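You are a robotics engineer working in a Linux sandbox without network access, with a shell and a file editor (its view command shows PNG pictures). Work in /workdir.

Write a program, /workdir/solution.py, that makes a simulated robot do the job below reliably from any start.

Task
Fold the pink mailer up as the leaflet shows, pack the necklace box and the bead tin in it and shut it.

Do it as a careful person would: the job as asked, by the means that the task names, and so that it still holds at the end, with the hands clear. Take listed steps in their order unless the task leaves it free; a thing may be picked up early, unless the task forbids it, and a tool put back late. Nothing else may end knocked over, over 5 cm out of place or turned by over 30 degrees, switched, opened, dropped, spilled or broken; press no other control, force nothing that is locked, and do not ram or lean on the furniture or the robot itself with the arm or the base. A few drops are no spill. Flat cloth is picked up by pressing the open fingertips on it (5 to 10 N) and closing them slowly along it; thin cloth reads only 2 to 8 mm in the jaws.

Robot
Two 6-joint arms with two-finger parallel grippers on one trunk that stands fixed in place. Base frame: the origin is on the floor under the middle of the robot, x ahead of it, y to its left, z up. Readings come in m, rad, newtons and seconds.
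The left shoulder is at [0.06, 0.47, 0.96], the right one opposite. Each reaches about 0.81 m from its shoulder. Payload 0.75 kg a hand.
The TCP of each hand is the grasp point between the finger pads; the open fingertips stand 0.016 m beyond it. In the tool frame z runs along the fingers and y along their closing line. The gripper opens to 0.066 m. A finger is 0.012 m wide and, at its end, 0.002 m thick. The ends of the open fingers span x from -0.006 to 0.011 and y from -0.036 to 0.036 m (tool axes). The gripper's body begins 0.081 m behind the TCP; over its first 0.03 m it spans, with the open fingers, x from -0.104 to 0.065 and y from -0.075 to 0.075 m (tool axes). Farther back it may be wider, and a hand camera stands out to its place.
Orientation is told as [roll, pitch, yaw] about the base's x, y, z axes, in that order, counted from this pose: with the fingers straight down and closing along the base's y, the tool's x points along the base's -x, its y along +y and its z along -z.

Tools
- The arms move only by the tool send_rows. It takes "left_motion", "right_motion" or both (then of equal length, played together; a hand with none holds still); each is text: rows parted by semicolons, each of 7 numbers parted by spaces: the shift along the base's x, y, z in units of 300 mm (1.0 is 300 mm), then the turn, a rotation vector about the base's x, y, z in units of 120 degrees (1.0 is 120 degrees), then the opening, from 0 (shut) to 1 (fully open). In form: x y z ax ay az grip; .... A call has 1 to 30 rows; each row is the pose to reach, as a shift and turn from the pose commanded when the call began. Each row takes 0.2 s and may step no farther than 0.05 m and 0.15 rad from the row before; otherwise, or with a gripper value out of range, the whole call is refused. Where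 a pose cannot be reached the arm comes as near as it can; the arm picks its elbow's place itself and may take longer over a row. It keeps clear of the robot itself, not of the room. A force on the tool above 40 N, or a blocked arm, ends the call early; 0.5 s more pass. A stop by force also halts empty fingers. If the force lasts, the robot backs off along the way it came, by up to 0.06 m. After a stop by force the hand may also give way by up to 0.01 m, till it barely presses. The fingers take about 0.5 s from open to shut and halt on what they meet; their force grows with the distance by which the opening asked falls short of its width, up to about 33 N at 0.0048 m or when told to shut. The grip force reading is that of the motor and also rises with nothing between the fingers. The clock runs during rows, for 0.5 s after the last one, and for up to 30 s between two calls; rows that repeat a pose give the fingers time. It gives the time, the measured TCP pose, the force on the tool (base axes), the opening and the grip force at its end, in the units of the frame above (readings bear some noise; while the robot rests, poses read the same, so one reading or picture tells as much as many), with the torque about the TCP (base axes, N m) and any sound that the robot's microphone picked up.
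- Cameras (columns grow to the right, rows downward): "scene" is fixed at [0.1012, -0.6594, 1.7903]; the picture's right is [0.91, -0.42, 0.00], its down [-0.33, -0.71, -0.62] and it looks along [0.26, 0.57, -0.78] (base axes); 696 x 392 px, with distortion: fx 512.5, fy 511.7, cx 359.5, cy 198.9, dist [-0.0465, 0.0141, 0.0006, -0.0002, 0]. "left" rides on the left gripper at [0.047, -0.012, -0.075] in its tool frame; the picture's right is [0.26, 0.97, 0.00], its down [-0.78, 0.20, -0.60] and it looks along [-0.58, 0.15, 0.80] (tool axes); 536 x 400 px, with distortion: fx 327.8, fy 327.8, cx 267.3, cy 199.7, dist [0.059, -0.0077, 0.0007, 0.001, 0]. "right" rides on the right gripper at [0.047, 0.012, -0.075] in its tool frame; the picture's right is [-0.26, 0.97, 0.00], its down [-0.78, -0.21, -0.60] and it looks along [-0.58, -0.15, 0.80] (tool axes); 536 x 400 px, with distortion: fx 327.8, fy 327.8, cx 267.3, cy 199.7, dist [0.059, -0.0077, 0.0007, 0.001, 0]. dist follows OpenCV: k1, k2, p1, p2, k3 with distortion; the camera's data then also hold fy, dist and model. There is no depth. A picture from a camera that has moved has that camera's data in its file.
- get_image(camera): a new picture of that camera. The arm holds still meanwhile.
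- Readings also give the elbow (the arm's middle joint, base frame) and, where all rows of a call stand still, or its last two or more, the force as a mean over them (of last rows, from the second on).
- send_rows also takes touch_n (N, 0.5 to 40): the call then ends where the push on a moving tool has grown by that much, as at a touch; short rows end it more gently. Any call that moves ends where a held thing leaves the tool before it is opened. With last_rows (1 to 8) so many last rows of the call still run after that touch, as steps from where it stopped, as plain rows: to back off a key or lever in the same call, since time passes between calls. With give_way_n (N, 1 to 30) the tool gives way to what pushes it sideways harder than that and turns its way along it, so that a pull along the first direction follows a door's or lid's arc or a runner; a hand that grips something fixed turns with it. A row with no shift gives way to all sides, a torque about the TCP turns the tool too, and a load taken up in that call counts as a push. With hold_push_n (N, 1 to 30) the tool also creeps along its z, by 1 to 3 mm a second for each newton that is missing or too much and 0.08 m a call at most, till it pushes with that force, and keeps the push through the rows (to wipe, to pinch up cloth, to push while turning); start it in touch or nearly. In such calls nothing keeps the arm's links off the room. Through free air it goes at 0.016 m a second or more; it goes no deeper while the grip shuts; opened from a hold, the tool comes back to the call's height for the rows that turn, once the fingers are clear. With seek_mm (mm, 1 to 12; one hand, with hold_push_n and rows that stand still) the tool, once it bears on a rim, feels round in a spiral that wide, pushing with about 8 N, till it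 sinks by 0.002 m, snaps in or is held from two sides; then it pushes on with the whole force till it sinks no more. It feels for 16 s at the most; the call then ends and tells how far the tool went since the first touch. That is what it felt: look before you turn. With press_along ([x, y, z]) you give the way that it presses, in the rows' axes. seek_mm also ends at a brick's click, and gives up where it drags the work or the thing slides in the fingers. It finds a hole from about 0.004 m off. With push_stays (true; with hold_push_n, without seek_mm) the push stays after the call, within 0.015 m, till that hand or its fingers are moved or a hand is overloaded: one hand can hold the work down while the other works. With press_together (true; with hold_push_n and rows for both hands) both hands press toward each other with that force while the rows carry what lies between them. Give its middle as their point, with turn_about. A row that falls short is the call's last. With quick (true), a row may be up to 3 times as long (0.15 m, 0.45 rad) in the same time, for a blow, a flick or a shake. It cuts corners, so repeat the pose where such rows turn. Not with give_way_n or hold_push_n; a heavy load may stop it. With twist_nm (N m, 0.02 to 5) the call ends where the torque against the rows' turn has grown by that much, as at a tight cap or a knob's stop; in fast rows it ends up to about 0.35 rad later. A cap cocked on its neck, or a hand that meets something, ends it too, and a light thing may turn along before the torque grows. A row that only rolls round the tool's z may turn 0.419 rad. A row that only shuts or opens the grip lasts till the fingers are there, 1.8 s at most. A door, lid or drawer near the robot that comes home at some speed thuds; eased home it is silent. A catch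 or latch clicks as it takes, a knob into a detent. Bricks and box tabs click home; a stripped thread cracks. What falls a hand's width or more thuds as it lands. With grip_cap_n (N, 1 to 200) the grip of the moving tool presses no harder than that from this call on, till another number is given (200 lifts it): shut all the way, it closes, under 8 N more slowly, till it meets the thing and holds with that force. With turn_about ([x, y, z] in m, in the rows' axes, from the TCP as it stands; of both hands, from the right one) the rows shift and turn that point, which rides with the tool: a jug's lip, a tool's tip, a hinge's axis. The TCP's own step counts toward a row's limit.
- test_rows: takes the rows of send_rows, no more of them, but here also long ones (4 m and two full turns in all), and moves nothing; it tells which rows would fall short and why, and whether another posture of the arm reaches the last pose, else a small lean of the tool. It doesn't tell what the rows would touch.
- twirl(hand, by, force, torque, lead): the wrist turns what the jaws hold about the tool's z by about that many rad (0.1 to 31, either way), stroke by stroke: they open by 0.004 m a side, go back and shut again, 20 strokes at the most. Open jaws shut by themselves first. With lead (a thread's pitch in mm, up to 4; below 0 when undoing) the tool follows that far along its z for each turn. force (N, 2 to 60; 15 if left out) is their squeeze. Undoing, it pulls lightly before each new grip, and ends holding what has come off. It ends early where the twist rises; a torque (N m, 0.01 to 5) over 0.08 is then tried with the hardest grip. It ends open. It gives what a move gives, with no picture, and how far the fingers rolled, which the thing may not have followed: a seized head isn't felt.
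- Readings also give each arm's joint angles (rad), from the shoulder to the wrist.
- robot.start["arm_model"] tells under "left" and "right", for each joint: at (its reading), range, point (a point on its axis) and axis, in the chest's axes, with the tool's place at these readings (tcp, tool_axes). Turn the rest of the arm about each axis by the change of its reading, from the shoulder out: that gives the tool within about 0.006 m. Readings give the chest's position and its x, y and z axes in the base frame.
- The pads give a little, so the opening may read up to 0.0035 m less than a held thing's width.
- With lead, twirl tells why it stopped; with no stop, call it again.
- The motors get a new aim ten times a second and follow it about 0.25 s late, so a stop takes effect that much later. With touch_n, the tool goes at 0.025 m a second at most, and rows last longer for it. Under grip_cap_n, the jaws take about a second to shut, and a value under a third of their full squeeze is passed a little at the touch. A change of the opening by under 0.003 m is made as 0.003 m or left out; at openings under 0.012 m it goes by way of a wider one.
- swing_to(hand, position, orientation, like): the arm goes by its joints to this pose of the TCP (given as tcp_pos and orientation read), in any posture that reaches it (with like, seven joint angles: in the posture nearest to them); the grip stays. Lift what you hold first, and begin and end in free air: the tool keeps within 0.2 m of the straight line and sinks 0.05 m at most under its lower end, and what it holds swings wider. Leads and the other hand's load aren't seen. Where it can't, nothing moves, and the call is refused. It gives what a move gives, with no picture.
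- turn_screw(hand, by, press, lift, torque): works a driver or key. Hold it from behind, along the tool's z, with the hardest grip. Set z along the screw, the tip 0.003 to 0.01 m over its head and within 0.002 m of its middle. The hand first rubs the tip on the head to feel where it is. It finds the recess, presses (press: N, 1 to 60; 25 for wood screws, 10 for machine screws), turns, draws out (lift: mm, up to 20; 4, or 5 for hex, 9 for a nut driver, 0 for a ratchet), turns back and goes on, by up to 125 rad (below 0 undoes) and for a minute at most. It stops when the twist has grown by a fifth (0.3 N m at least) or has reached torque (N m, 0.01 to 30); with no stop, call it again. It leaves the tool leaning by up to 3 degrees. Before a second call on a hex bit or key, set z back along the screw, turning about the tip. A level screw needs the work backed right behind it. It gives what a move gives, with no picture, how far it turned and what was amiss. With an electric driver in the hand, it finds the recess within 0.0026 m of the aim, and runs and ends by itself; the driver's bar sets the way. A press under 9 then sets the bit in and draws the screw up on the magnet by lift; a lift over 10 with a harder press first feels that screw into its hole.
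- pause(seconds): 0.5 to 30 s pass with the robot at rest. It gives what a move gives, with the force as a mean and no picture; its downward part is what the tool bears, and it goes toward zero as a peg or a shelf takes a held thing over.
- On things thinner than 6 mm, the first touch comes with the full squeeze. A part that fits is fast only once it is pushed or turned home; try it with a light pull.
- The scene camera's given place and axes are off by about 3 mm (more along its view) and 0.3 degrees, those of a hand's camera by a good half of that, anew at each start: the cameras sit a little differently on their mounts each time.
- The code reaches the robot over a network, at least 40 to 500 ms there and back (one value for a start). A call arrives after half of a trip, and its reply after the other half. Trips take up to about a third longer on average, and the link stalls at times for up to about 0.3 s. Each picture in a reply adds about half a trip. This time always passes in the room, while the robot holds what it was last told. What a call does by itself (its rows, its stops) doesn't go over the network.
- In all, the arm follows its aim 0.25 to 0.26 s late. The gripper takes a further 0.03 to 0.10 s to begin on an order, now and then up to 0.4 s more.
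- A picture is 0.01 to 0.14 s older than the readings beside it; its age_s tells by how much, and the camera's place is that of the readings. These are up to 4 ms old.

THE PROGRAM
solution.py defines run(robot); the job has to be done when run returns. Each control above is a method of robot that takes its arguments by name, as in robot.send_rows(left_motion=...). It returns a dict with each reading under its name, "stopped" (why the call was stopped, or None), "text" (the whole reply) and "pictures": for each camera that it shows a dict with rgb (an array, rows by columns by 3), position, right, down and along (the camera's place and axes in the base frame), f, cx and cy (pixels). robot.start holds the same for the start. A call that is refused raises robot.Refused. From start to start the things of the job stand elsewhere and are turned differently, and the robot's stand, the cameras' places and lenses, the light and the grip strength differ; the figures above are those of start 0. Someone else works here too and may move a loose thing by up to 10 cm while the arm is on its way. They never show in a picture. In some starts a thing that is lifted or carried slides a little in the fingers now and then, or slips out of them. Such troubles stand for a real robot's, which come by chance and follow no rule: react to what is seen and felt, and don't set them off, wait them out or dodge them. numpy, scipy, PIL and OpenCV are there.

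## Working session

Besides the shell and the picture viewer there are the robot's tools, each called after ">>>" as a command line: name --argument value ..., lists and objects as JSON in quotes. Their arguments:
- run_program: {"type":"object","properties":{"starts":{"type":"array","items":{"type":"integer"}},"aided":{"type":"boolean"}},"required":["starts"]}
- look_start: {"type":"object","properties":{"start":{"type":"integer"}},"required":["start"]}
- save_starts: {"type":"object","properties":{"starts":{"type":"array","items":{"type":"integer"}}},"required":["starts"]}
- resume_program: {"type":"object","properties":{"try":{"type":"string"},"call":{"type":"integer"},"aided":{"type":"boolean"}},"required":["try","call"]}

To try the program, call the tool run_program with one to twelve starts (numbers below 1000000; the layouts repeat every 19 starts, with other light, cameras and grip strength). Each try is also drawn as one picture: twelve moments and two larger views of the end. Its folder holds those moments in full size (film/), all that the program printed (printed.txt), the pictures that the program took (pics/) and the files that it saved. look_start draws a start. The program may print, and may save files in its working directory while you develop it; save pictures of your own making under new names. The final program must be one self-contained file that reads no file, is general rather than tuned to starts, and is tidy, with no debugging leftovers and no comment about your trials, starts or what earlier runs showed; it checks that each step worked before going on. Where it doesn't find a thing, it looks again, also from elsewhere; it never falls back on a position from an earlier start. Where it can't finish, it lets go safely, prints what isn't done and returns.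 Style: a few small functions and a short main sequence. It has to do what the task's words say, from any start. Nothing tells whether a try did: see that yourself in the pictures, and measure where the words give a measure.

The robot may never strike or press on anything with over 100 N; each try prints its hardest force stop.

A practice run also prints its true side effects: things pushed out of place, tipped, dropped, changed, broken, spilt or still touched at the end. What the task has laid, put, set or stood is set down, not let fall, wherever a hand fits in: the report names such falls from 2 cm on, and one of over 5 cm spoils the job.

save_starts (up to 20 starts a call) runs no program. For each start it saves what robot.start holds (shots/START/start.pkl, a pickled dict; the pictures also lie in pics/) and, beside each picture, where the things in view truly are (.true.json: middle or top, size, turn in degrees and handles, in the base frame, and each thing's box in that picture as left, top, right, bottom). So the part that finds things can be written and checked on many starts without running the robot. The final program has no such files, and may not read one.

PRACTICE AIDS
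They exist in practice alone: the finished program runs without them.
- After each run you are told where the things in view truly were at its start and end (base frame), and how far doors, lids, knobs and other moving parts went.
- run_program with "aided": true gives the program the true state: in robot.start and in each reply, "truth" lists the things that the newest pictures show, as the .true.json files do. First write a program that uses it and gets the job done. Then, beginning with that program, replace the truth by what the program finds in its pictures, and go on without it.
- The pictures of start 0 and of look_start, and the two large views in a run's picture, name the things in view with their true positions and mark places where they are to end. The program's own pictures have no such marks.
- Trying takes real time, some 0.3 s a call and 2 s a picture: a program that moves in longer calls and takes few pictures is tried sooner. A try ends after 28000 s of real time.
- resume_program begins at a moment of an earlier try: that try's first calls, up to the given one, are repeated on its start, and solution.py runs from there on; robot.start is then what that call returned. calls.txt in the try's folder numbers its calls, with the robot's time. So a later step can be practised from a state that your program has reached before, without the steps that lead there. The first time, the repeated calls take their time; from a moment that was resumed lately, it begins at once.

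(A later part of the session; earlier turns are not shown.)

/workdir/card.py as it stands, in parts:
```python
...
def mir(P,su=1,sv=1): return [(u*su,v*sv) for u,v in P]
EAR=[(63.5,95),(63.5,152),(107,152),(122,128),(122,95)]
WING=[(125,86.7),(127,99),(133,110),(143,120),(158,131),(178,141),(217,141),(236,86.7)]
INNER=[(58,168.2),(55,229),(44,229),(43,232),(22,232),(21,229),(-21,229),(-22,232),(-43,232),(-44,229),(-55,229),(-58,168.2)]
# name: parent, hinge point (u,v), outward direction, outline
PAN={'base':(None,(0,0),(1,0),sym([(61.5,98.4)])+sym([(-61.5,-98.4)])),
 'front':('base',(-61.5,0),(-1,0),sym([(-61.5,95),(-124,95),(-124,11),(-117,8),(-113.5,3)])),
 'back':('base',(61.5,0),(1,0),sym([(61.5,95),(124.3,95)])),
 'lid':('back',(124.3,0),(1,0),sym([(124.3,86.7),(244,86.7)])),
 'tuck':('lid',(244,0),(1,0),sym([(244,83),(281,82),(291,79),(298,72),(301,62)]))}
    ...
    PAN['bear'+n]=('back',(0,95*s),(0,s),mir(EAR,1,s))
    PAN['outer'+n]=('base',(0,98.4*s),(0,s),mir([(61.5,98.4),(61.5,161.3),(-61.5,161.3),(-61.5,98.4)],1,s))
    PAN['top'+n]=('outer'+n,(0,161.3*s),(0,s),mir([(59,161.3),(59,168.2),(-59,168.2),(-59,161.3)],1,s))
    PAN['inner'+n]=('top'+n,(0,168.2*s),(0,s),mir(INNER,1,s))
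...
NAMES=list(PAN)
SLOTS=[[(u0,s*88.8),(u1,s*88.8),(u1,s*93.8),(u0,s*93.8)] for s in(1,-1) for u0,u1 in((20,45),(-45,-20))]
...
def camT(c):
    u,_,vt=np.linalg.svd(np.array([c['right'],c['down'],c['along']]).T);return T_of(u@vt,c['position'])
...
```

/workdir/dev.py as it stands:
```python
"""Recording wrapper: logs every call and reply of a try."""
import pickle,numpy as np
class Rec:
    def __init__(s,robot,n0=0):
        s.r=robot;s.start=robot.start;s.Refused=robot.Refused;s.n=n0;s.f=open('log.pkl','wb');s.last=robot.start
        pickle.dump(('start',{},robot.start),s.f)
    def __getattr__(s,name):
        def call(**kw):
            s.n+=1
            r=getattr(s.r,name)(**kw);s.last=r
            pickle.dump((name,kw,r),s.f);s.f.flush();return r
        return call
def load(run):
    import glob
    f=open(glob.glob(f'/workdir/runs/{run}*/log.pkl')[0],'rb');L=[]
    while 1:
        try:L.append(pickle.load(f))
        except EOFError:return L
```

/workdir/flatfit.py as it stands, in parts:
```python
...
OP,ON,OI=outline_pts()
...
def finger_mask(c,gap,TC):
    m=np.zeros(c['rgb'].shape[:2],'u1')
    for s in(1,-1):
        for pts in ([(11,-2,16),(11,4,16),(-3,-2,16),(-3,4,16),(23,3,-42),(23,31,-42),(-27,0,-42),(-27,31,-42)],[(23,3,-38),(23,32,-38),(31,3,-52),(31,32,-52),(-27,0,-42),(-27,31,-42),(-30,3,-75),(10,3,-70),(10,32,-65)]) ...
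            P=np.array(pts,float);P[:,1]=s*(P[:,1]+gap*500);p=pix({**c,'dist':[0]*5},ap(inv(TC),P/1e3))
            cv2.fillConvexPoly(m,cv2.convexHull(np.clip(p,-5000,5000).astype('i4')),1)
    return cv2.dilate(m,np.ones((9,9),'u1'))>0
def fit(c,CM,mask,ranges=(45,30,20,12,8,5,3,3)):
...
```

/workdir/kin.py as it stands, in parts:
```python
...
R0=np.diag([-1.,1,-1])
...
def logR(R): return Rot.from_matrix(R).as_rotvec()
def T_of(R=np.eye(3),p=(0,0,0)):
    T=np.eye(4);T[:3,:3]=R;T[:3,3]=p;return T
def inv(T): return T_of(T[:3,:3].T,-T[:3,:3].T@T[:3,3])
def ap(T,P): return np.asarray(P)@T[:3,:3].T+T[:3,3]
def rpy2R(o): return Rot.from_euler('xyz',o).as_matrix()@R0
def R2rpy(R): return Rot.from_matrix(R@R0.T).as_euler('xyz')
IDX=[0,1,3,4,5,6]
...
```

View /workdir/v/a.png

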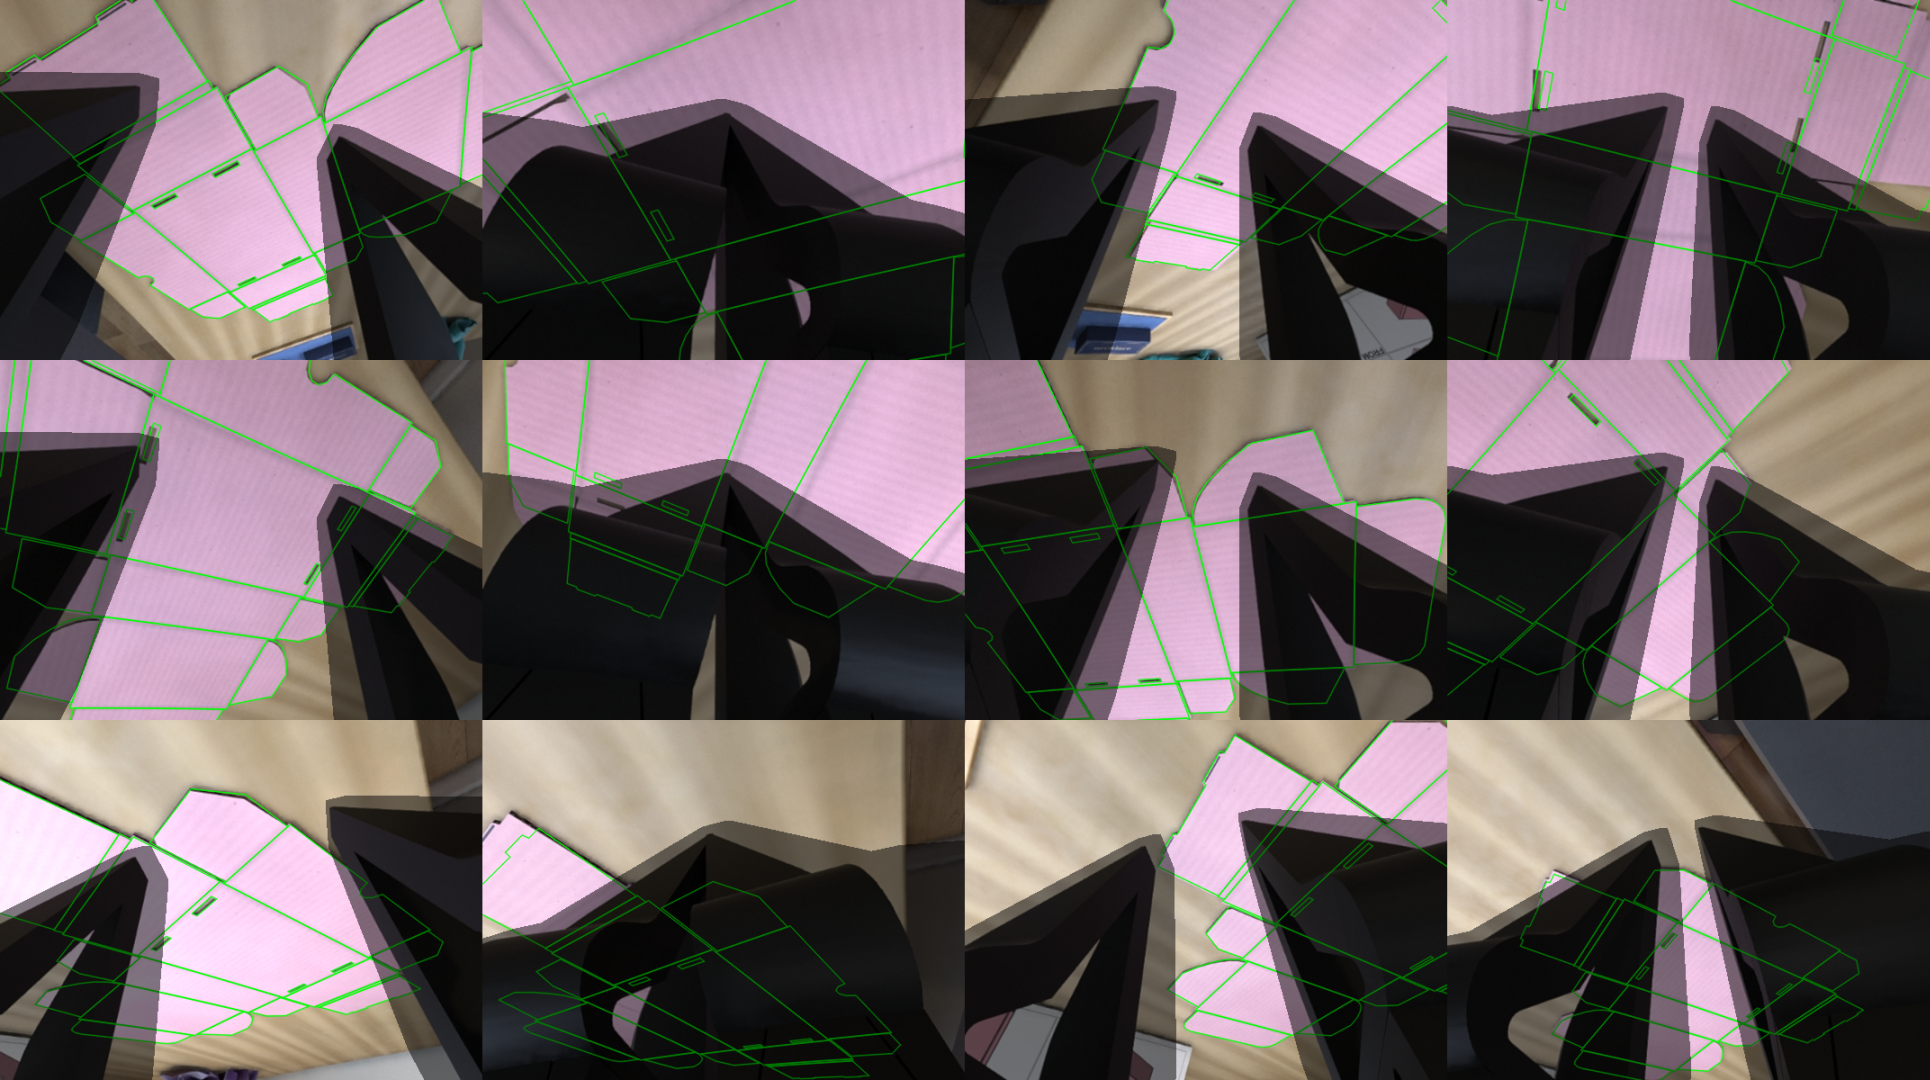

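```bash
cd /workdir; cat > an1.py <<'E'
from flatfit import *
import pickle,dev,collections
from scipy.optimize import least_squares
res=pickle.load(open('res.pkl','rb'))
E=collections.defaultdict(list)
for run,h,cmd,r,Tr,Tt,i in res:
    if i['n']<100: continue
    for (k,e),rr,sc in zip(OI[i['ok']],i['r'],i['scale']):
        if sc>.7:E[k,e].append(rr/sc)
nm=NAMES+['slot']*4;polys=[PAN[n][3] for n in PAN]+SLOTS
print('; '.join(f"{nm[k]}{polys[k][e]} {np.median(v):.1f}" for (k,e),v in sorted(E.items()) if len(v)>6 and abs(np.median(v))>.45))
for run in('003_start0','003_start10'):
  st=dev.load(run)[0][2]
  for h in('left','right'):
    k=Kin(st['arm_model'][h]);D=[x for x in res if x[0]==run and x[1]==h and x[6]['n']>76]
    Q=[k.ik(x[4],np.array(x[3][h+'_joint angles'])[IDX])[0] for x in D]
    for mode in('joint','cart'):
      def f(x):
        out=[]
        for q,d in zip(Q,D):
            T=k.fk(q+x[:6]) if mode=='joint' else T_of(rv(x[3:6])@d[4][:3,:3],d[4][:3,3]+x[:3]*.1)
            T=T@T_of(np.eye(3),x[6:9]);out+=list((d[5][:3,3]-T[:3,3])*1e3)+list(np.degrees(logR(d[5][:3,:3]@T[:3,:3].T))*3)
        return np.r_[out,x[6:9]*500]
      r=least_squares(f,np.zeros(9));print(run,h,mode,len(D),np.degrees(r.x[:6]).round(1),(r.x[6:]*1e3).round(1),'rms',np.sqrt((r.fun[:-3].reshape(-1,6)**2).mean(0)).round(2)/[1,1,1,3,3,3])
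    if h=='right' and run=='003_start0':
      for q,d in zip(Q,D): print(q.round(2),np.degrees(k.ik(d[5],q)[0]-q).round(1),np.degrees(q-k.ik(d[2],q)[0]).round(2))
E
python3 an1.py
```

```text
fearL(-107, 152) -0.8; fearL(-122, 128) -0.8; bearL(107, 152) -1.8; bearL(122, 128) -1.2; outerL(61.5, 98.4) 0.9; outerL(-61.5, 161.3) 0.9; innerL(43, 232) -0.8; innerL(21, 229) -0.6; innerL(-22, 232) -0.9; wingL(125, 86.7) -1.5; wingL(127, 99) -1.9; wingL(133, 110) -1.9; wingL(143, 120) -1.3; fearR(-107, -152) -1.4; fearR(-122, -128) -0.7; bearR(107, -152) -1.4; bearR(122, -128) -1.3; outerR(61.5, -98.4) 0.7; outerR(61.5, -161.3) 0.7; outerR(-61.5, -161.3) 0.8; topR(59, -161.3) -1.0; topR(-59, -168.2) -0.7; innerR(-21, -229) 1.0; innerR(-43, -232) -0.9; wingR(127, -99) -1.8; wingR(133, -110) -1.4; wingR(143, -120) -1.1; slot(20, 88.8) 0.5; slot(20, 93.8) -0.5; slot(-20, 88.8) -0.5; slot(-20, -88.8) -0.6
003_start0 left joint 6 [ 1.7 -0.6  1.3 -3.7 -2.5 -3.9] [-1.2 -1.   2.3] rms [1.39   0.46   1.02   0.3267 0.55   0.2433]
003_start0 left cart 6 [ 0.2 -1.2 -3.5  1.1 -3.2 -7.2] [-0.3 -0.8 -1.7] rms [1.07   1.35   1.14   1.31   0.3233 0.7933]
003_start0 right joint 13 [ 0.4 -0.5  1.   0.8 -3.4  1.6] [0.8 4.3 0.3] rms [1.5    2.13   0.75   0.45   0.33   0.1233]
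003_start0 right cart 13 [-1.2  5.4 -0.8  3.  -0.8 -1.6] [ 0.7  3.  -2.5] rms [1.71 1.36 1.38 0.54 0.45 0.36]
[ 1.13  0.66  1.42  0.04  0.87 -0.14] [ 1.  -0.4  0.8  0.2 -3.5  2.4] [ 0.01  0.47  0.79 -0.13  0.26  0.44]
[ 0.88  0.7   1.14  0.03  1.26 -0.22] [ 0.6 -1.2  2.2  0.9 -4.1  1.8] [ 0.07  0.42  1.16 -0.15 -0.08  0.38]
[ 0.9   1.1   0.53  0.04  1.49 -0.22] [ 0.8 -3.5  6.9  0.6 -6.4  1.9] [-0.11 -0.16  2.52  0.03 -0.78  0.54]
[ 0.79  0.71  1.29  0.02  0.91 -1.01] [ 0.9 -1.8  3.6  0.3 -4.8  2.4] [ 0.14  0.6   1.14 -0.26  0.08  0.95]
[ 1.23  0.62  1.46 -0.06  0.93  0.61] [ 1.1  0.   0.   0.3 -2.9  2.7] [-0.02  1.9   0.    0.27  0.16 -0.46]
[ 0.93  0.65  1.31  0.42  1.1  -0.31] [ 0.8 -0.2  0.1  0.6 -2.6  2.4] [ 0.19  0.66  0.48 -0.62  0.26  0.95]
[ 1.06  0.73  1.31 -0.11  0.9   0.02] [ 0.9 -0.6  1.1  0.2 -3.3  2.5] [ 0.09  0.61  0.67  0.02  0.3  -0.22]
[ 0.98  1.01  0.7  -0.01  1.43  0.26] [ 0.1 -2.2  4.7  1.9 -5.9  1. ] [ 0.13  0.68  0.78 -0.21 -0.11 -0.28]
[ 1.15  0.55  1.51 -0.07  0.82  1.06] [ 0.8 -0.3  0.5  0.4 -3.2  2.4] [-0.08  1.93  0.07  0.03  0.29 -0.18]
[ 0.92  0.35  1.75  0.1   0.82 -1.17] [ 0.  -0.8  2.2  2.8 -4.7 -0.4] [ 0.54  1.24  0.73 -0.38 -0.4   0.97]
[ 0.79  0.8   1.13  0.1   0.97 -1.25] [ 0.8 -1.8  4.3  0.8 -5.9  1.7] [ 0.18  0.46  1.36  0.16 -0.16  0.21]
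[ 0.94  0.87  1.02  0.1   1.04 -0.87] [ 0.9 -1.6  3.4  0.6 -4.9  2. ] [ 0.29  0.84  0.58 -0.29  0.16  0.13]
[ 1.17  0.7   1.05 -0.07  1.5   0.01] [ 1.  -0.4  0.9  0.6 -3.3  2.2] [ 0.11  1.96  1.14  0.09 -0.02 -0.03]
003_start10 left joint 6 [-1.2  0.  -0.1  2.4  0.9  4.3] [-0.1  2.   3. ] rms [1.72   0.91   0.94   0.3667 0.2233 0.1433]
003_start10 left cart 6 [-0.1  1.6  0.9 -0.3  1.6  6.3] [-0.6  1.   3.3] rms [1.23   1.89   1.13   1.0533 0.47   0.3333]
003_start10 right joint 9 [-1.2  0.1  0.   2.4  0.9  2.6] [-1.4 -0.9 -0.6] rms [1.3    1.34   2.28   0.3867 0.2533 0.1433]
003_start10 right cart 9 [ 0.9 -2.4  0.   0.5  2.5 -4.7] [-0.8 -0.1 -0.1] rms [1.37   1.     1.94   0.6133 0.2633 0.4533]
```

```bash
cd /workdir; cat > an2.py <<'E'
from flatfit import *
import pickle,dev
for run,hs in(('003_start0',('left','right')),('003_start10',('left',))):
  st=dev.load(run)[0][2];o=pickle.load(open(f'runs/{run}/cal.pkl','rb'))
  for h in hs:
    k=Kin(st['arm_model'][h]);TC=inv(T_of(rpy2R(st[h+'_orientation']),st[h+'_tcp_pos']))@camT(st['pictures'][h])
    D=[x for x in o if x[0]==h];rows=[]
    for a,b in zip(D,D[1:]):
        q0=np.array(b[2][h+'_joint angles'])[IDX];qc=k.ik(b[1],q0)[0];qm=k.ik(camT(b[3])@inv(TC),q0)[0]
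        t=.93;Tp=T_of(rv(t*logR(b[1][:3,:3]@a[1][:3,:3].T))@a[1][:3,:3],a[1][:3,3]*(1-t)+t*b[1][:3,3]);dq=(qc-k.ik(Tp,q0)[0])/.07
        T,A,P=k.fk(qm,True)
        g=[np.cross(p-P,[0,0,-1.]).__mul__(A).sum(1) for p in (P[2],P[4],T[:3,3])]
        rows.append((qm-qc,dq,np.array(g),q0-qm))
    print(run,h,'settle after reply',np.abs([r[3] for r in rows]).mean(0))
    for j in range(6):
        y=np.array([r[0][j] for r in rows]);X=np.array([[np.tanh(r[1][j]/.03),*([r[2][1][j],r[2][2][j]] if j in(1,2) else [r[2][2][j]] if j in (3,4) else [])] for r in rows])
        c=np.linalg.lstsq(X,y,rcond=None)[0];print(' ',j,c,'rms',np.sqrt(np.mean((y-X@c)**2)).round(4),y.std().round(4))
    if run=='003_start0' and h=='left':
        for r in rows[:12]: print(r[0]*1e3//1,r[1].round(2))
E
python3 an2.py
```

```text
003_start0 left settle after reply [0.0008 0.0018 0.003  0.0015 0.0021 0.0026]
  0 [-0.0045] rms 0.0032 0.0053
  1 [-0.0087  0.0281  0.0195] rms 0.0065 0.0097
  2 [-0.0049  0.0125  0.0179] rms 0.0047 0.0069
  3 [-0.0026  0.0021] rms 0.0027 0.0036
  4 [-0.0006  0.0339] rms 0.0043 0.0044
  5 [-0.0072] rms 0.004 0.0079
[-6.  3. 15. -5.  1. -7.] [ 0.34  0.65 -0.87  0.35  0.42  1.73]
[-8. 20.  4. -3. -1.  5.] [ 0.31 -0.37  0.37 -0.3  -0.13 -0.08]
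[ 4. 12.  8. -2. -3. -3.] [-0.44  0.55 -0.88  0.47  0.66  0.86]
[ 0. 24. 20.  0. -8. -6.] [ 0.31  0.05 -0.18 -0.13  0.12  0.6 ]
[ 6. 25. 10. -2. -4.  7.] [-0.28  0.06 -0.16 -0.03  0.08 -1.99]
[ 2. 31.  4.  5. -3.  5.] [-0.37  0.    0.11 -0.09 -0.25 -0.84]
[-2. 21.  1. -2. -3. -5.] [ 0.38 -0.24  0.2   0.03  0.17  1.45]
[-1. 13.  4. -2.  6. -4.] [ 0.14  0.97 -1.58  0.23  0.59  0.34]
[-6. 28.  5. -3.  2. -2.] [ 0.04 -0.17  0.48  0.01 -0.43  0.01]
[ 8. 20.  4.  1. -6. 13.] [-0.28 -0.38  0.36 -0.13  0.21 -0.34]
[-3. 11.  6.  2.  0.  7.] [ 0.11  0.33 -0.51 -0.22  0.09 -1.04]
[-7. 12. 15. -4. -9.  5.] [ 0.03  0.16 -0.41  0.08  0.13 -0.02]
003_start0 right settle after reply [0.0022 0.002  0.0031 0.0023 0.0026 0.0037]
  0 [-0.0009] rms 0.003 0.0027
  1 [-0.0135 -0.0463  0.0841] rms 0.0055 0.0128
  2 [-0.0071  0.1715 -0.1192] rms 0.0085 0.0127
  3 [-0.0027  0.0958] rms 0.0018 0.0043
  4 [-0.0035  0.0684] rms 0.0054 0.0071
  5 [-0.0053] rms 0.0064 0.0079
003_start10 left settle after reply [0.0007 0.0023 0.005  0.0023 0.003  0.0029]
  0 [-0.0031] rms 0.003 0.0039
  1 [-0.0108 -0.0087  0.0583] rms 0.0051 0.01
  2 [-0.0076  0.024  -0.0074] rms 0.0059 0.0095
  3 [-0.0007  0.0515] rms 0.0029 0.0025
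  4 [-0.0018 -0.0026] rms 0.0045 0.0048
  5 [-0.005] rms 0.0038 0.0059
```

```bash
cd /workdir; cat > an3.py <<'E'
from flatfit import *
import pickle,dev
for run,hs in(('003_start0',('left','right')),('003_start10',('left',))):
  st=dev.load(run)[0][2];o=pickle.load(open(f'runs/{run}/cal.pkl','rb'))
  for h in hs:
    k=Kin(st['arm_model'][h]);rows=[]
    for b in [x for x in o if x[0]==h]:
        q0=np.array(b[2][h+'_joint angles'])[IDX];qc=k.ik(b[1],q0)[0];T,J=k.jac(q0);T,A,P=k.fk(q0,True)
        g=[np.cross(p-P,[0,0,-1.]).__mul__(A).sum(1) for p in (P[2],P[4],T[:3,3])]
        rows.append((q0-qc,J.T@np.r_[b[2][h+'_wrist_force'],b[2][h+'_ft_torque']],np.array(g)))
    print(run,h)
    for j in range(6):
        y=np.array([r[0][j] for r in rows]);X=np.array([[r[1][j],*([r[2][1][j],r[2][2][j]] if j in(1,2) else [r[2][2][j]] if j in (3,4) else [])] for r in rows])
        c=np.linalg.lstsq(X,y,rcond=None)[0];print(' ',j,'kp',(1/c[0]).round(1),c[1:],'rms',np.sqrt(np.mean((y-X@c)**2)).round(4),y.std().round(4),'tau',X[:,0].std().round(2),np.abs(X[:,0]).max().round(2))
E
python3 an3.py
```

```text
003_start0 left
  0 kp 166.2 [] rms 0.0051 0.0052 tau 0.21 0.52
  1 kp 280.8 [-0.0542  0.0945] rms 0.0113 0.0113 tau 0.83 2.29
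  2 kp 405.2 [0.0151 0.0271] rms 0.0055 0.0089 tau 2.72 4.07
  3 kp 349.7 [0.0681] rms 0.004 0.0044 tau 0.23 0.55
  4 kp -26864.4 [0.054] rms 0.005 0.005 tau 1.8 3.09
  5 kp 15.7 [] rms 0.0057 0.0099 tau 0.13 0.19
003_start0 right
  0 kp -11467.3 [] rms 0.0024 0.0023 tau 0.4 1.16
  1 kp -169.2 [ 0.1036 -0.0586] rms 0.0139 0.0142 tau 1.18 2.76
  2 kp 344.0 [ 0.2187 -0.1638] rms 0.0087 0.0152 tau 3.35 4.77
  3 kp 272.0 [0.1926] rms 0.0041 0.0061 tau 0.18 0.37
  4 kp -679.4 [0.1286] rms 0.0073 0.0092 tau 2.59 4.45
  5 kp 18.5 [] rms 0.0054 0.0089 tau 0.13 0.21
003_start10 left
  0 kp 233.2 [] rms 0.004 0.0044 tau 0.48 1.1
  1 kp -145.8 [0.0227 0.0265] rms 0.0111 0.0112 tau 0.94 2.47
  2 kp 342.9 [ 0.058  -0.0332] rms 0.0039 0.0117 tau 3.55 5.01
  3 kp 768.4 [0.0844] rms 0.0029 0.0036 tau 0.25 0.49
  4 kp -2277.1 [0.0775] rms 0.0045 0.0056 tau 2.42 4.18
  5 kp 13.8 [] rms 0.0042 0.0084 tau 0.1 0.15
```

```bash
cd /workdir
python3 - <<'E'
s=open('/workdir/card.py').read()
s=s.replace("(107,152),(122,128),(122,95)","(106,152),(121.1,127),(121.2,95)").replace("(125,86.7),(127,99),(133,110),(143,120),(158,131)","(126,86.7),(129,98.6),(134.5,109),(144.2,118.8),(158.3,130.6)").replace("[(61.5,98.4),(61.5,161.3),(-61.5,161.3),(-61.5,98.4)]","[(62.3,98.4),(62.3,161.8),(-62.3,161.8),(-62.3,98.4)]").replace("(59,161.3),(59,168.2),(-59,168.2),(-59,161.3)","(58.2,161.3),(58.2,168.2),(-58.2,168.2),(-58.2,161.3)").replace("(43,232),(22,232)","(43,231.3),(22,231.3)").replace("(-22,232),(-43,232)","(-22,231.3),(-43,231.3)")
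open('/workdir/card.py','w').write(s)
E
cat > arm.py <<'E'
from kin import *
import cv2
def rv(v): return cv2.Rodrigues(np.asarray(v,float))[0]
def Rz(a): c,s=np.cos(a),np.sin(a);return np.array([[c,-s,0],[s,c,0],[0,0,1]])
def Ry(a): c,s=np.cos(a),np.sin(a);return np.array([[c,0,s],[0,1,0],[-s,0,c]])
def Rx(a): c,s=np.cos(a),np.sin(a);return np.array([[1,0,0],[0,c,-s],[0,s,c]])
def wrap(a): return (a+np.pi)%(2*np.pi)-np.pi
D=np.radians
UP=np.array([.0596,0,.3]);LU=np.linalg.norm(UP);AU=np.arctan2(.0596,.3)
LO=np.array([-3.05,-1.81,.035,-3.05,-1.83,-3.05]);HI=np.array([3.05,1.22,3.1,3.05,2.19,3.05])
def fk(side,q):
    s=-side;A=Rz(s*q[0])@Ry(q[1]);B=A@Ry(q[2]);R=B@Rz(s*q[3])@Ry(q[4])@Rz(s*q[5])
    return T_of(R,np.array([.06,.47*side,.96])+A@UP+B[:,2]*.3+R[:,2]*.1998)
def ik(side,T,near):
    s=-side;w=T[:3,3]-T[:3,2]*.1998-[.06,.47*side,.96];d=np.linalg.norm(w);a=np.arctan2(w[1],w[0])
    bend=np.arccos(np.clip((d*d-LU*LU-.09)/(.6*LU),-1,1))
    q1=np.arctan2(np.hypot(w[0],w[1]),w[2])-np.arctan2(.3*np.sin(bend),LU+.3*np.cos(bend))-AU;q2=bend+AU
    W=(Rz(a)@Ry(q1+q2)).T@T[:3,:3];b=np.arccos(np.clip(W[2,2],-1,1));p=np.arctan2(W[1,2],W[0,2]);r=np.arctan2(W[2,1],-W[2,0])
    C=[np.array([s*a,q1,q2,s*wrap(p+f*np.pi),b*(1-2*f),s*wrap(r+f*np.pi)]) for f in(0,1)]
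    return min(C,key=lambda q:np.abs(q-near).sum())
def slack(q): return min((q-LO).min(),(HI-q).min(),q[2]-AU-.15)
def lerpT(A,B,t): return T_of(rv(t*logR(B[:3,:3]@A[:3,:3].T))@A[:3,:3],A[:3,3]+t*(B[:3,3]-A[:3,3]))
def sag(q):
    r=LU*np.sin(q[1]+AU)+.3*np.sin(q[1]+q[2]);return np.array([0,.042*r,.036*.3*np.sin(q[1]+q[2]),0,0,0])
class Arm:
    def __init__(s,robot,name):
        s.robot=robot;s.name=name;s.side=1 if name=='left' else -1;s.off=np.zeros(6);s.grip=1.;s.read(robot.start)
        s.cmd=s.Tread.copy();s.aim=s.true();s.trim=np.zeros(6)
    def read(s,r):
        n=s.name;s.Tread=T_of(rpy2R(r[n+'_orientation']),r[n+'_tcp_pos']);s.q=ik(s.side,s.Tread,np.array(r[n+'_joint angles'])[IDX])
        s.force=np.array(r[n+'_wrist_force']);s.gap=r[n+'_finger_gap']
    def true(s): return fk(s.side,s.q+s.off)
    def command(s,T):
        q=ik(s.side,T,s.q+s.off)-s.off;return fk(s.side,q-sag(q)+s.trim)
    def swing(s,T):
        s.cmd=s.command(T);s.aim=T
        s.read(s.robot.swing_to(hand=s.name,position=s.cmd[:3,3].tolist(),orientation=R2rpy(s.cmd[:3,:3]).tolist()))
    def plan(s,way,step,turn=.12):
        out=[];A=s.aim;g0=s.grip
        for w in way:
            B,g=w if isinstance(w,tuple) else (w,g0)
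            n=max(1,int(np.ceil(max(np.linalg.norm(B[:3,3]-A[:3,3])/step,np.linalg.norm(logR(B[:3,:3]@A[:3,:3].T))/turn)-1e-6)))
            out+=[(lerpT(A,B,k/n),g0+(g-g0)*k/n) for k in range(1,n+1)];A=B;g0=g
        return out
    def rows(s,plan):
        C=[s.command(T) for T,_ in plan]
        txt=';'.join(' '.join(f'{x:.5f}' for x in [*(T[:3,3]-s.cmd[:3,3])/.3,*logR(T[:3,:3]@s.cmd[:3,:3].T)/D(120),g]) for T,(_,g) in zip(C,plan))
        s.cmd=C[-1];s.aim,s.grip=plan[-1];return txt
    def go(s,*way,step=.035,turn=.12,**kw):
        p=s.plan(way,step,turn)
        for i in range(0,len(p),20):
            r=s.robot.send_rows(**{s.name+'_motion':s.rows(p[i:i+20])},**kw);s.read(r)
            ex=[l for l in r['text'].split('\n') if not l.startswith(('time','left_','right_','chest','left joints','right joints'))]
            if ex: print('!!',ex)
        return r
    def settle(s,n=2):
        for _ in range(n):
            s.trim+=np.clip(ik(s.side,s.aim,s.q)-s.off-s.q,-.03,.03)*.8;s.go(s.aim,s.aim)
E
cat > ex.py <<'E'
from arm import *
import flatfit,card,dev,pickle
from scipy.optimize import least_squares
SHORT={'back wall':'back','front wall':'front','lid':'lid','tuck flap':'tuck'}
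for a,b in(('left','L'),('right','R')): SHORT.update({a+' back ear':'bear'+b,a+' front ear':'fear'+b,a+' outer wall':'outer'+b,a+' wall top':'top'+b,a+' inner wall':'inner'+b,a+' lid wing':'wing'+b})
class Ex:
    def __init__(s,robot,state=None):
        s.r=dev.Rec(robot);s.L=Arm(s.r,'left');s.R=Arm(s.r,'right');s.ang={}
        if state:
            d=pickle.load(open(state,'rb'));s.r.n=d['n'];s.ang=d['ang'];s.M=d['M']
            for a in(s.L,s.R): a.__dict__.update(d[a.name])
        else:
            s.upd()
            for a in(s.L,s.R): a.TC=inv(a.Tread)@card.camT(robot.start['pictures'][a.name])
    def save(s,name):
        pickle.dump(dict(n=s.r.n,ang=s.ang,M=s.M,**{a.name:{k:v for k,v in a.__dict__.items() if k!='robot'} for a in(s.L,s.R)}),open('/workdir/st/'+name,'wb'));print('saved',name,'call',s.r.n)
    def upd(s):
        s.seen=[]
        for t in s.r.last.get('truth',[]):
            n=t['name'][12:]
            if t['name']=='pink mailer': s.M=T_of(Rz(D(t['yaw']+90)),[*t['centre'][:2],.74]);s.tilt=t['tilt']
            elif n in SHORT: s.ang[SHORT[n]]=t['now'];s.seen.append(SHORT[n])
    def pose(s,p,R,loc=(4,0,15)):
        T=s.M@T_of(R,np.array(p)/1e3-R@np.array(loc)/1e3);return T
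    def where(s,a,loc=(4,0,15)): return (ap(inv(s.M)@a.true(),np.array(loc)/1e3)*1e3).round(1)
    def say(s,tag,a,loc=(4,0,15)):
        s.upd();print(tag,s.r.n,s.where(a,loc),'F',a.force.round(0),'M',(s.M[:2,3]*1e3).round(),round(np.degrees(np.arctan2(s.M[1,0],s.M[0,0]))),s.tilt,' '.join(f'{k}:{s.ang[k]:.0f}' for k in s.seen if abs(s.ang[k])>.9))
    def pic(s,*cams):
        for c in cams: r=s.r.get_image(camera=c)
        return r['pictures'][c]
    def calib(s,a,poses):
        obs=[]
        for i,T in enumerate(poses):
            a.swing(T) if i==0 else a.go(T)
            c=s.pic(a.name);M=s.M@T_of(p=[0,0,.0014]);q=ik(a.side,card.camT(c)@inv(a.TC),a.q)
            CM,info=flatfit.fit(c,inv(fk(a.side,q+a.off)@a.TC)@M,flatfit.finger_mask(c,a.gap,a.TC))
            if info and info['n']>80: obs.append((q,M@inv(CM)@inv(a.TC)))
            def f(x): return np.concatenate([np.r_[(T[:3,3]-fk(a.side,q+x)[:3,3])*1e3,logR(T[:3,:3]@fk(a.side,q+x)[:3,:3].T)*170] for q,T in obs]+[x/[.02,.01,.02,.05,.05,.05]])
            r=least_squares(f,a.off);a.off=r.x;a.aim=fk(a.side,a.q+a.off)
            print('cal',a.name,info and info['n'],np.degrees(a.off).round(1),np.abs(r.fun[:-6]).max().round(1) if obs else '')
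def ori(az,tilt,roll=0):
    "fingers lean toward azimuth az by tilt; roll 0 = camera on the side the fingers point away from, closing line level"
    return Rz(D(az))@Ry(-D(tilt))@Rz(D(roll))@R0
E
mkdir -p st; cat > solution.py <<'E'
import sys;sys.path.insert(0,'/workdir')
from ex import *
def run(robot):
    e=Ex(robot);L,R=e.L,e.R
    e.calib(R,[e.pose((0,-200,170),ori(60,10)),e.pose((20,-120,120),ori(75,25)),e.pose((0,-170,110),ori(90,20))])
    R.go(e.pose((0,-250,200),ori(60,10)))
    e.calib(L,[e.pose((0,190,170),ori(-60,10)),e.pose((0,200,110),ori(-90,20)),e.pose((0,170,130),ori(-20,10))])
    e.pic('scene')
    e.save('a0')
    R.go((e.pose((0,-30,60),ori(80,35)),0));R.go(e.pose((0,-30,20),ori(80,35)));e.say('R',R)
    for z in(10,5,0,-5,-10,-15): R.go(e.pose((0,-30,z),ori(80,35)));e.say(z,R)
    O=ori(-90,40,90);loc=(4,33,15)
    L.go(e.pose((0,245,30),O,loc));e.say('L',L,loc);L.settle();e.say('L',L,loc)
    for z in(10,5,0,-4): L.go(e.pose((0,245,z),O,loc));e.say(z,L,loc)
    e.save('a1');e.pic('left','scene')
    for v in(235,230,226,222,218): L.go(e.pose((0,v,-4),O,loc),step=.004);e.say(v,L,loc)
    e.pic('left','scene')
    for v,z in((218,2),(218,8),(216,14),(212,20),(200,30)): L.go(e.pose((0,v,z),O,loc),step=.004);e.say(v,L,loc)
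    e.pic('left','scene')
E
cat > show.sh <<'E'
#!/bin/bash
d=$(ls -d /workdir/runs/* | tail -1); echo $d; cat $d/printed.txt | grep -v '^ *$' | tail -${1:-60}
E
chmod +x show.sh
```

```text
(no output)
```

>>> run_program --starts '[10]' --aided true

```text
start 10: the program ran to its end; ended at 55 s after 45 calls; force stops 1, the hardest at 46 N; side effects: order box is still touched; picture: runs/004_start10/film.png
truly, at the start (base frame, m): pink mailer middle [0.315, 0.112, 0.741], turned -89.0 degrees; necklace box middle [0.33, -0.316, 0.758], turned 129.0 degrees; pink mailer inside top [0.319, 0.112, 0.743], turned -89.0 degrees; bead tin middle [0.415, -0.257, 0.757], turned -55.0 degrees; pink mailer front wall middle [0.222, 0.11, 0.741], turned to 0.0 degrees (shut 90.0, open 0.0); pink mailer right outer wall middle [0.317, -0.018, 0.741], turned to 0.0 degrees (shut 90.0, open 0.0); pink mailer right front ear middle [0.226, -0.012, 0.741], turned to -0.0 degrees (shut 90.0, open 0.0); pink mailer right wall top middle [0.318, -0.052, 0.741], turned to 0.0 degrees (shut 90.0, open 0.0); pink mailer right inner wall middle [0.319, -0.087, 0.741], turned to 0.0 degrees (shut 90.0, open 0.0); pink mailer back wall middle [0.408, 0.114, 0.741], turned to -0.0 degrees (shut 90.0, open 0.0); pink mailer right back ear middle [0.409, -0.008, 0.741], turned to 0.0 degrees (shut 90.0, open 0.0); blue bead board middle [0.362, -0.294, 0.744], turned 125.0 degrees; pink mailer left front ear middle [0.22, 0.233, 0.741], turned to -0.0 degrees (shut 90.0, open 0.0); pink mailer left outer wall middle [0.312, 0.242, 0.741], turned to 0.0 degrees (shut 90.0, open 0.0); pink mailer left back ear middle [0.404, 0.237, 0.741], turned to 0.0 degrees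 (shut 90.0, open 0.0); pink mailer left wall top middle [0.311, 0.277, 0.741], turned to 0.0 degrees (shut 90.0, open 0.0)
truly, at the end (base frame, m): pink mailer middle [0.322, 0.129, 0.741], turned -89.0 degrees; necklace box middle [0.33, -0.316, 0.758], turned 129.0 degrees; bead tin middle [0.415, -0.257, 0.757], turned -55.0 degrees; pink mailer left inner wall middle [0.32, 0.328, 0.741], turned to -0.0 degrees (shut 90.0, open 0.0); pink mailer left wall top middle [0.32, 0.294, 0.742], turned to 0.0 degrees (shut 90.0, open 0.0); pink mailer left outer wall middle [0.321, 0.259, 0.741], turned to 0.0 degrees (shut 90.0, open 0.0); pink mailer right outer wall middle [0.324, -0.001, 0.742], turned to 0.0 degrees (shut 90.0, open 0.0); pink mailer front wall middle [0.23, 0.128, 0.742], turned to 0.0 degrees (shut 90.0, open 0.0); pink mailer back wall middle [0.416, 0.13, 0.741], turned to -0.0 degrees (shut 90.0, open 0.0); pink mailer right front ear middle [0.232, 0.005, 0.742], turned to 0.0 degrees (shut 90.0, open 0.0); pink mailer right back ear middle [0.415, 0.007, 0.742], turned to 0.0 degrees (shut 90.0, open 0.0); pink mailer right wall top middle [0.324, -0.036, 0.742], turned to -0.0 degrees (shut 90.0, open 0.0); pink mailer left back ear middle [0.413, 0.252, 0.742], turned to 0.0 degrees (shut 90.0, open 0.0); pink mailer left front ear middle [0.229, 0.25, 0.742], turned to 0.0 degrees (shut 90.0, open 0.0); pink mailer right inner wall middle [0.325, -0.07, 0.742], turned to -0.0 degrees (shut 90.0, open 0.0); pink mailer lid middle [0.507, 0.131, 0.741], turned to 0.0 degrees (shut 90.0, open 0.0)
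truly, parts that move: pink mailer front wall turns from 90 (shut) to 0 (open) degrees: 0 at the start, 0 to 0 on the way, 0 at the end; pink mailer right outer wall turns from 90 (shut) to 0 (open) degrees: 0 at the start, 0 to 0 on the way, 0 at the end; pink mailer right front ear turns from 90 (shut) to 0 (open) degrees: -0 at the start, -0 to -0 on the way, 0 at the end; pink mailer right wall top turns from 90 (shut) to 0 (open) degrees: 0 at the start, 0 to 0 on the way, -0 at the end; pink mailer right inner wall turns from 90 (shut) to 0 (open) degrees: 0 at the start, 0 to 0 on the way, -0 at the end; pink mailer back wall turns from 90 (shut) to 0 (open) degrees: -0 at the start, -0 to -0 on the way, -0 at the end; pink mailer right back ear turns from 90 (shut) to 0 (open) degrees: 0 at the start, 0 to 0 on the way, 0 at the end; pink mailer left front ear turns from 90 (shut) to 0 (open) degrees: -0 at the start, -0 to -0 on the way, 0 at the end
cal right 208 [-1.1 -0.  -0.3  2.1  1.4  3. ] 0.2
cal right 162 [-1.1  0.  -0.3  2.2  1.5  2.9] 0.5
cal right 214 [-1.1  0.1 -0.3  2.3  1.4  2.8] 1.2
cal left 206 [-1.4  0.4 -0.   2.4  0.4  4.1] 0.3
cal left 248 [-1.4  0.6 -0.2  2.6  0.4  4. ] 0.9
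cal left 141 [-1.6  0.5 -0.1  2.8  0.5  3.7] 1.7
saved a0 call 14
R 16 [  2.5 -32.4  23.6] F [-4. -8.  5.] M [315. 112.] 1 0 
10 17 [  2.7 -32.3  14.2] F [-4. -7.  5.] M [315. 112.] 1 0 
5 18 [  2.1 -32.1   8.5] F [-5. -8.  4.] M [315. 112.] 1 0 
0 19 [  2.1 -32.8   5.2] F [ -4. -10.   8.] M [315. 113.] 1 0 
-5 20 [  2.6 -31.1   5. ] F [-4. -9.  7.] M [316. 115.] 1 0 
-10 21 [  2.4 -32.    5. ] F [-5. -9. 11.] M [318. 120.] 1 0 
-15 22 [  2.4 -32.1   4.9] F [ -5. -12.  15.] M [322. 128.] 1 0 
L 23 [ -0.4 245.4  31.6] F [-4. -1.  4.] M [322. 128.] 1 0 
L 25 [ -0.2 244.6  29.7] F [-2. -1.  2.] M [322. 128.] 1 0 
10 26 [ -0.3 245.6  11.1] F [-3.  0.  4.] M [322. 128.] 1 0 
5 27 [ -2.6 244.5   4.7] F [-6. -0.  4.] M [322. 128.] 1 0 
0 28 [ -2.  244.5   0.6] F [-6. -0.  5.] M [322. 128.] 1 0 
-4 29 [ -1.6 245.   -1.2] F [-8.  4. 18.] M [322. 128.] 1 0 
saved a1 call 29
235 32 [ -1.1 244.6  -1.4] F [-9. 18. 25.] M [322. 128.] 1 0 
!! ['stops so far: 1, the hardest at 46 N', 'stopped in row 2 (left hand): the force on the tool passed its limit at 46 N (the readings are from after the stop); the commanded pose is now the measured one']
230 33 [ -1.5 243.5  -0.8] F [-0. -0.  2.] M [322. 129.] 1 0 
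!! ['stops so far: 1, the hardest at 46 N']
226 34 [ -1.6 243.4  -0.6] F [-1.  6.  6.] M [322. 129.] 1 0 
!! ['stops so far: 1, the hardest at 46 N']
222 35 [ -1.4 243.3  -0.7] F [-3. 11. 10.] M [322. 129.] 1 0 
!! ['stops so far: 1, the hardest at 46 N']
218 36 [ -1.2 243.   -0.9] F [-4. 16. 15.] M [322. 129.] 1 0 
!! ['stops so far: 1, the hardest at 46 N']
218 39 [ -3.8 233.3   1.2] F [ 2.  0. -8.] M [322. 129.] 1 0 
!! ['stops so far: 1, the hardest at 46 N']
218 40 [ -2.4 232.7   7.6] F [ 3. -1. -8.] M [322. 129.] 1 0 
!! ['stops so far: 1, the hardest at 46 N']
216 41 [ -1.6 232.5  13.2] F [ 3.  1. -8.] M [322. 129.] 1 0 
!! ['stops so far: 1, the hardest at 46 N']
212 42 [ -0.6 228.6  19.9] F [ 3.  0. -8.] M [322. 129.] 1 0 
!! ['stops so far: 1, the hardest at 46 N']
200 43 [ -1.  215.9  29.9] F [ 5.  2. -7.] M [322. 129.] 1 0
```

```bash
cd /workdir; ./show.sh
```

```text
/workdir/runs/004_start10
cal right 208 [-1.1 -0.  -0.3  2.1  1.4  3. ] 0.2
cal right 162 [-1.1  0.  -0.3  2.2  1.5  2.9] 0.5
cal right 214 [-1.1  0.1 -0.3  2.3  1.4  2.8] 1.2
cal left 206 [-1.4  0.4 -0.   2.4  0.4  4.1] 0.3
cal left 248 [-1.4  0.6 -0.2  2.6  0.4  4. ] 0.9
cal left 141 [-1.6  0.5 -0.1  2.8  0.5  3.7] 1.7
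saved a0 call 14
R 16 [  2.5 -32.4  23.6] F [-4. -8.  5.] M [315. 112.] 1 0 
10 17 [  2.7 -32.3  14.2] F [-4. -7.  5.] M [315. 112.] 1 0 
5 18 [  2.1 -32.1   8.5] F [-5. -8.  4.] M [315. 112.] 1 0 
0 19 [  2.1 -32.8   5.2] F [ -4. -10.   8.] M [315. 113.] 1 0 
-5 20 [  2.6 -31.1   5. ] F [-4. -9.  7.] M [316. 115.] 1 0 
-10 21 [  2.4 -32.    5. ] F [-5. -9. 11.] M [318. 120.] 1 0 
-15 22 [  2.4 -32.1   4.9] F [ -5. -12.  15.] M [322. 128.] 1 0 
L 23 [ -0.4 245.4  31.6] F [-4. -1.  4.] M [322. 128.] 1 0 
L 25 [ -0.2 244.6  29.7] F [-2. -1.  2.] M [322. 128.] 1 0 
10 26 [ -0.3 245.6  11.1] F [-3.  0.  4.] M [322. 128.] 1 0 
5 27 [ -2.6 244.5   4.7] F [-6. -0.  4.] M [322. 128.] 1 0 
0 28 [ -2.  244.5   0.6] F [-6. -0.  5.] M [322. 128.] 1 0 
-4 29 [ -1.6 245.   -1.2] F [-8.  4. 18.] M [322. 128.] 1 0 
saved a1 call 29
235 32 [ -1.1 244.6  -1.4] F [-9. 18. 25.] M [322. 128.] 1 0 
!! ['stops so far: 1, the hardest at 46 N', 'stopped in row 2 (left hand): the force on the tool passed its limit at 46 N (the readings are from after the stop); the commanded pose is now the measured one']
230 33 [ -1.5 243.5  -0.8] F [-0. -0.  2.] M [322. 129.] 1 0 
!! ['stops so far: 1, the hardest at 46 N']
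226 34 [ -1.6 243.4  -0.6] F [-1.  6.  6.] M [322. 129.] 1 0 
!! ['stops so far: 1, the hardest at 46 N']
222 35 [ -1.4 243.3  -0.7] F [-3. 11. 10.] M [322. 129.] 1 0 
!! ['stops so far: 1, the hardest at 46 N']
218 36 [ -1.2 243.   -0.9] F [-4. 16. 15.] M [322. 129.] 1 0 
!! ['stops so far: 1, the hardest at 46 N']
218 39 [ -3.8 233.3   1.2] F [ 2.  0. -8.] M [322. 129.] 1 0 
!! ['stops so far: 1, the hardest at 46 N']
218 40 [ -2.4 232.7   7.6] F [ 3. -1. -8.] M [322. 129.] 1 0 
!! ['stops so far: 1, the hardest at 46 N']
216 41 [ -1.6 232.5  13.2] F [ 3.  1. -8.] M [322. 129.] 1 0 
!! ['stops so far: 1, the hardest at 46 N']
212 42 [ -0.6 228.6  19.9] F [ 3.  0. -8.] M [322. 129.] 1 0 
!! ['stops so far: 1, the hardest at 46 N']
200 43 [ -1.  215.9  29.9] F [ 5.  2. -7.] M [322. 129.] 1 0 
```

```bash
cd /workdir; cat > an4.py <<'E'
from arm import *
import dev,sys
def jac(side,q):
    T=fk(side,q);return np.array([np.r_[(U:=fk(side,q+1e-6*np.eye(6)[j]))[:3,3]-T[:3,3],logR(U[:3,:3]@T[:3,:3].T)]/1e-6 for j in range(6)]).T
if __name__=='__main__':
  L=dev.load(sys.argv[1]);cmd={}
  for i,(n,kw,r) in enumerate(L):
    if n=='swing_to': cmd[kw['hand']]=T_of(rpy2R(kw['orientation']),kw['position'])
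    if n=='send_rows':
      for h,side in(('left',1),('right',-1)):
        if h+'_motion' in kw:
            x=np.array(kw[h+'_motion'].split(';')[-1].split(),float);cmd[h]=T_of(rv(x[3:6]*D(120))@cmd[h][:3,:3],cmd[h][:3,3]+x[:3]*.3)
            q=np.array(r[h+'_joint angles'])[IDX];qc=ik(side,cmd[h],q);tau=jac(side,q).T@np.r_[r[h+'_wrist_force'],r[h+'_ft_torque']]
            if int(sys.argv[2])<=i<=int(sys.argv[3]): print(i,h[0],q.round(2),'dq',((q-qc)*1e3).round(),'tau',tau.round(2),r[h+'_wrist_force'],r[h+'_ft_torque'])
E
python3 an4.py 004 15 32
```

```text
15 r [ 1.09  0.72  1.44  0.42  0.42 -0.75] dq [ -5.  10.  16. -11.   5.   8.] tau [ 0.84 -0.69  2.11 -0.04  1.48  0.01] [-5.4, -8.5, 3.8] [-0.15, 0.07, 0.02]
16 r [ 1.09  0.8   1.44  0.5   0.35 -0.85] dq [ -5.  11.  14. -14.   6.  10.] tau [ 0.47 -1.15  1.51 -0.04  1.07  0.  ] [-4.3, -7.6, 4.7] [-0.07, 0.05, 0.02]
17 r [ 1.09  0.82  1.44  0.53  0.34 -0.88] dq [ -5.  10.  15. -12.   2.  12.] tau [ 0.2  -1.41  1.16 -0.03  0.91  0.03] [-3.5, -6.9, 5.1] [-0.14, 0.1, 0.01]
18 r [ 1.09  0.83  1.44  0.55  0.32 -0.89] dq [ -4.   9.  17. -13.  -0.  12.] tau [ 0.53 -0.73  1.94  0.01  1.24  0.07] [-4.7, -8.2, 4.5] [-0.05, 0.15, 0.01]
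19 r [ 1.09  0.84  1.44  0.56  0.32 -0.91] dq [ -4.   7.  17. -10.  -2.   9.] tau [ 0.07 -2.51  1.22 -0.04  1.05  0.01] [-4.4, -9.6, 7.9] [-0.09, 0.13, 0.06]
20 r [ 1.09  0.85  1.42  0.57  0.31 -0.92] dq [-5.  1. 13. -8. -1.  6.] tau [-0.18 -2.34  1.19 -0.03  0.89  0.07] [-4.1, -9.4, 7.4] [-0.08, 0.04, -0.07]
21 r [ 1.09  0.86  1.41  0.58  0.31 -0.93] dq [-5. -5. 12.  0.  3. -1.] tau [ 0.41 -4.53 -0.01  0.1   0.77  0.05] [-4.9, -9.1, 11.1] [-0.13, 0.1, -0.01]
22 r [ 1.09  0.88  1.36  0.57  0.32 -0.92] dq [-4. -8.  4.  2.  1. -4.] tau [-0.31 -6.47 -0.56  0.08  0.58  0.04] [-5.1, -12.3, 14.8] [0.0, 0.02, -0.03]
23 l [-0.03  0.26  2.45  1.04  0.79 -1.04] dq [  7.   1.   6. -12.  -7.  13.] tau [ 0.58 -0.33  1.28 -0.22  0.81  0.04] [-4.0, -0.7, 3.8] [0.14, -0.01, 0.06]
24 l [-0.03  0.28  2.45  1.05  0.8  -1.06] dq [ 5.  4.  7. -6. -4.  9.] tau [ 0.65 -0.37  1.24 -0.24  0.82  0.02] [-3.9, -0.9, 3.9] [0.16, -0.02, 0.03]
25 l [-0.03  0.28  2.45  1.05  0.8  -1.06] dq [ 4.  6.  6. -4. -2.  5.] tau [ 0.39  0.07  1.01 -0.04  0.68  0.13] [-2.5, -0.7, 1.8] [-0.11, 0.12, 0.08]
26 l [-0.04  0.35  2.45  1.12  0.76 -1.15] dq [ 2. -3. 10. -6. -5.  7.] tau [ 0.4  -0.33  1.19 -0.23  0.93  0.05] [-3.3, 0.1, 4.2] [-0.1, 0.13, -0.04]
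27 l [-0.04  0.38  2.45  1.13  0.76 -1.18] dq [ 2.  5.  9. -7.  1.  6.] tau [ 0.78  0.01  2.2  -0.48  1.23  0.04] [-5.6, -0.4, 4.5] [-0.09, 0.1, -0.03]
28 l [-0.04  0.39  2.45  1.15  0.76 -1.2 ] dq [ 2.  3.  8. -9.  1.  7.] tau [ 0.84 -0.09  2.33 -0.52  1.35  0.05] [-5.9, -0.4, 5.4] [-0.08, 0.14, -0.05]
29 l [-0.04  0.4   2.45  1.16  0.76 -1.21] dq [ -1.  -5.  10. -16.   8.  14.] tau [-0.18 -2.69  2.27 -0.56  1.73  0.27] [-7.8, 3.8, 17.6] [0.6, 0.24, 0.13]
32 l [-0.04  0.4   2.45  1.17  0.76 -1.21] dq [-39.  -5.  11. -36.  15.  11.] tau [-3.35 -4.28  2.06 -1.41  0.6   0.26] [-8.6, 17.7, 25.2] [0.95, 0.53, -0.13]
```

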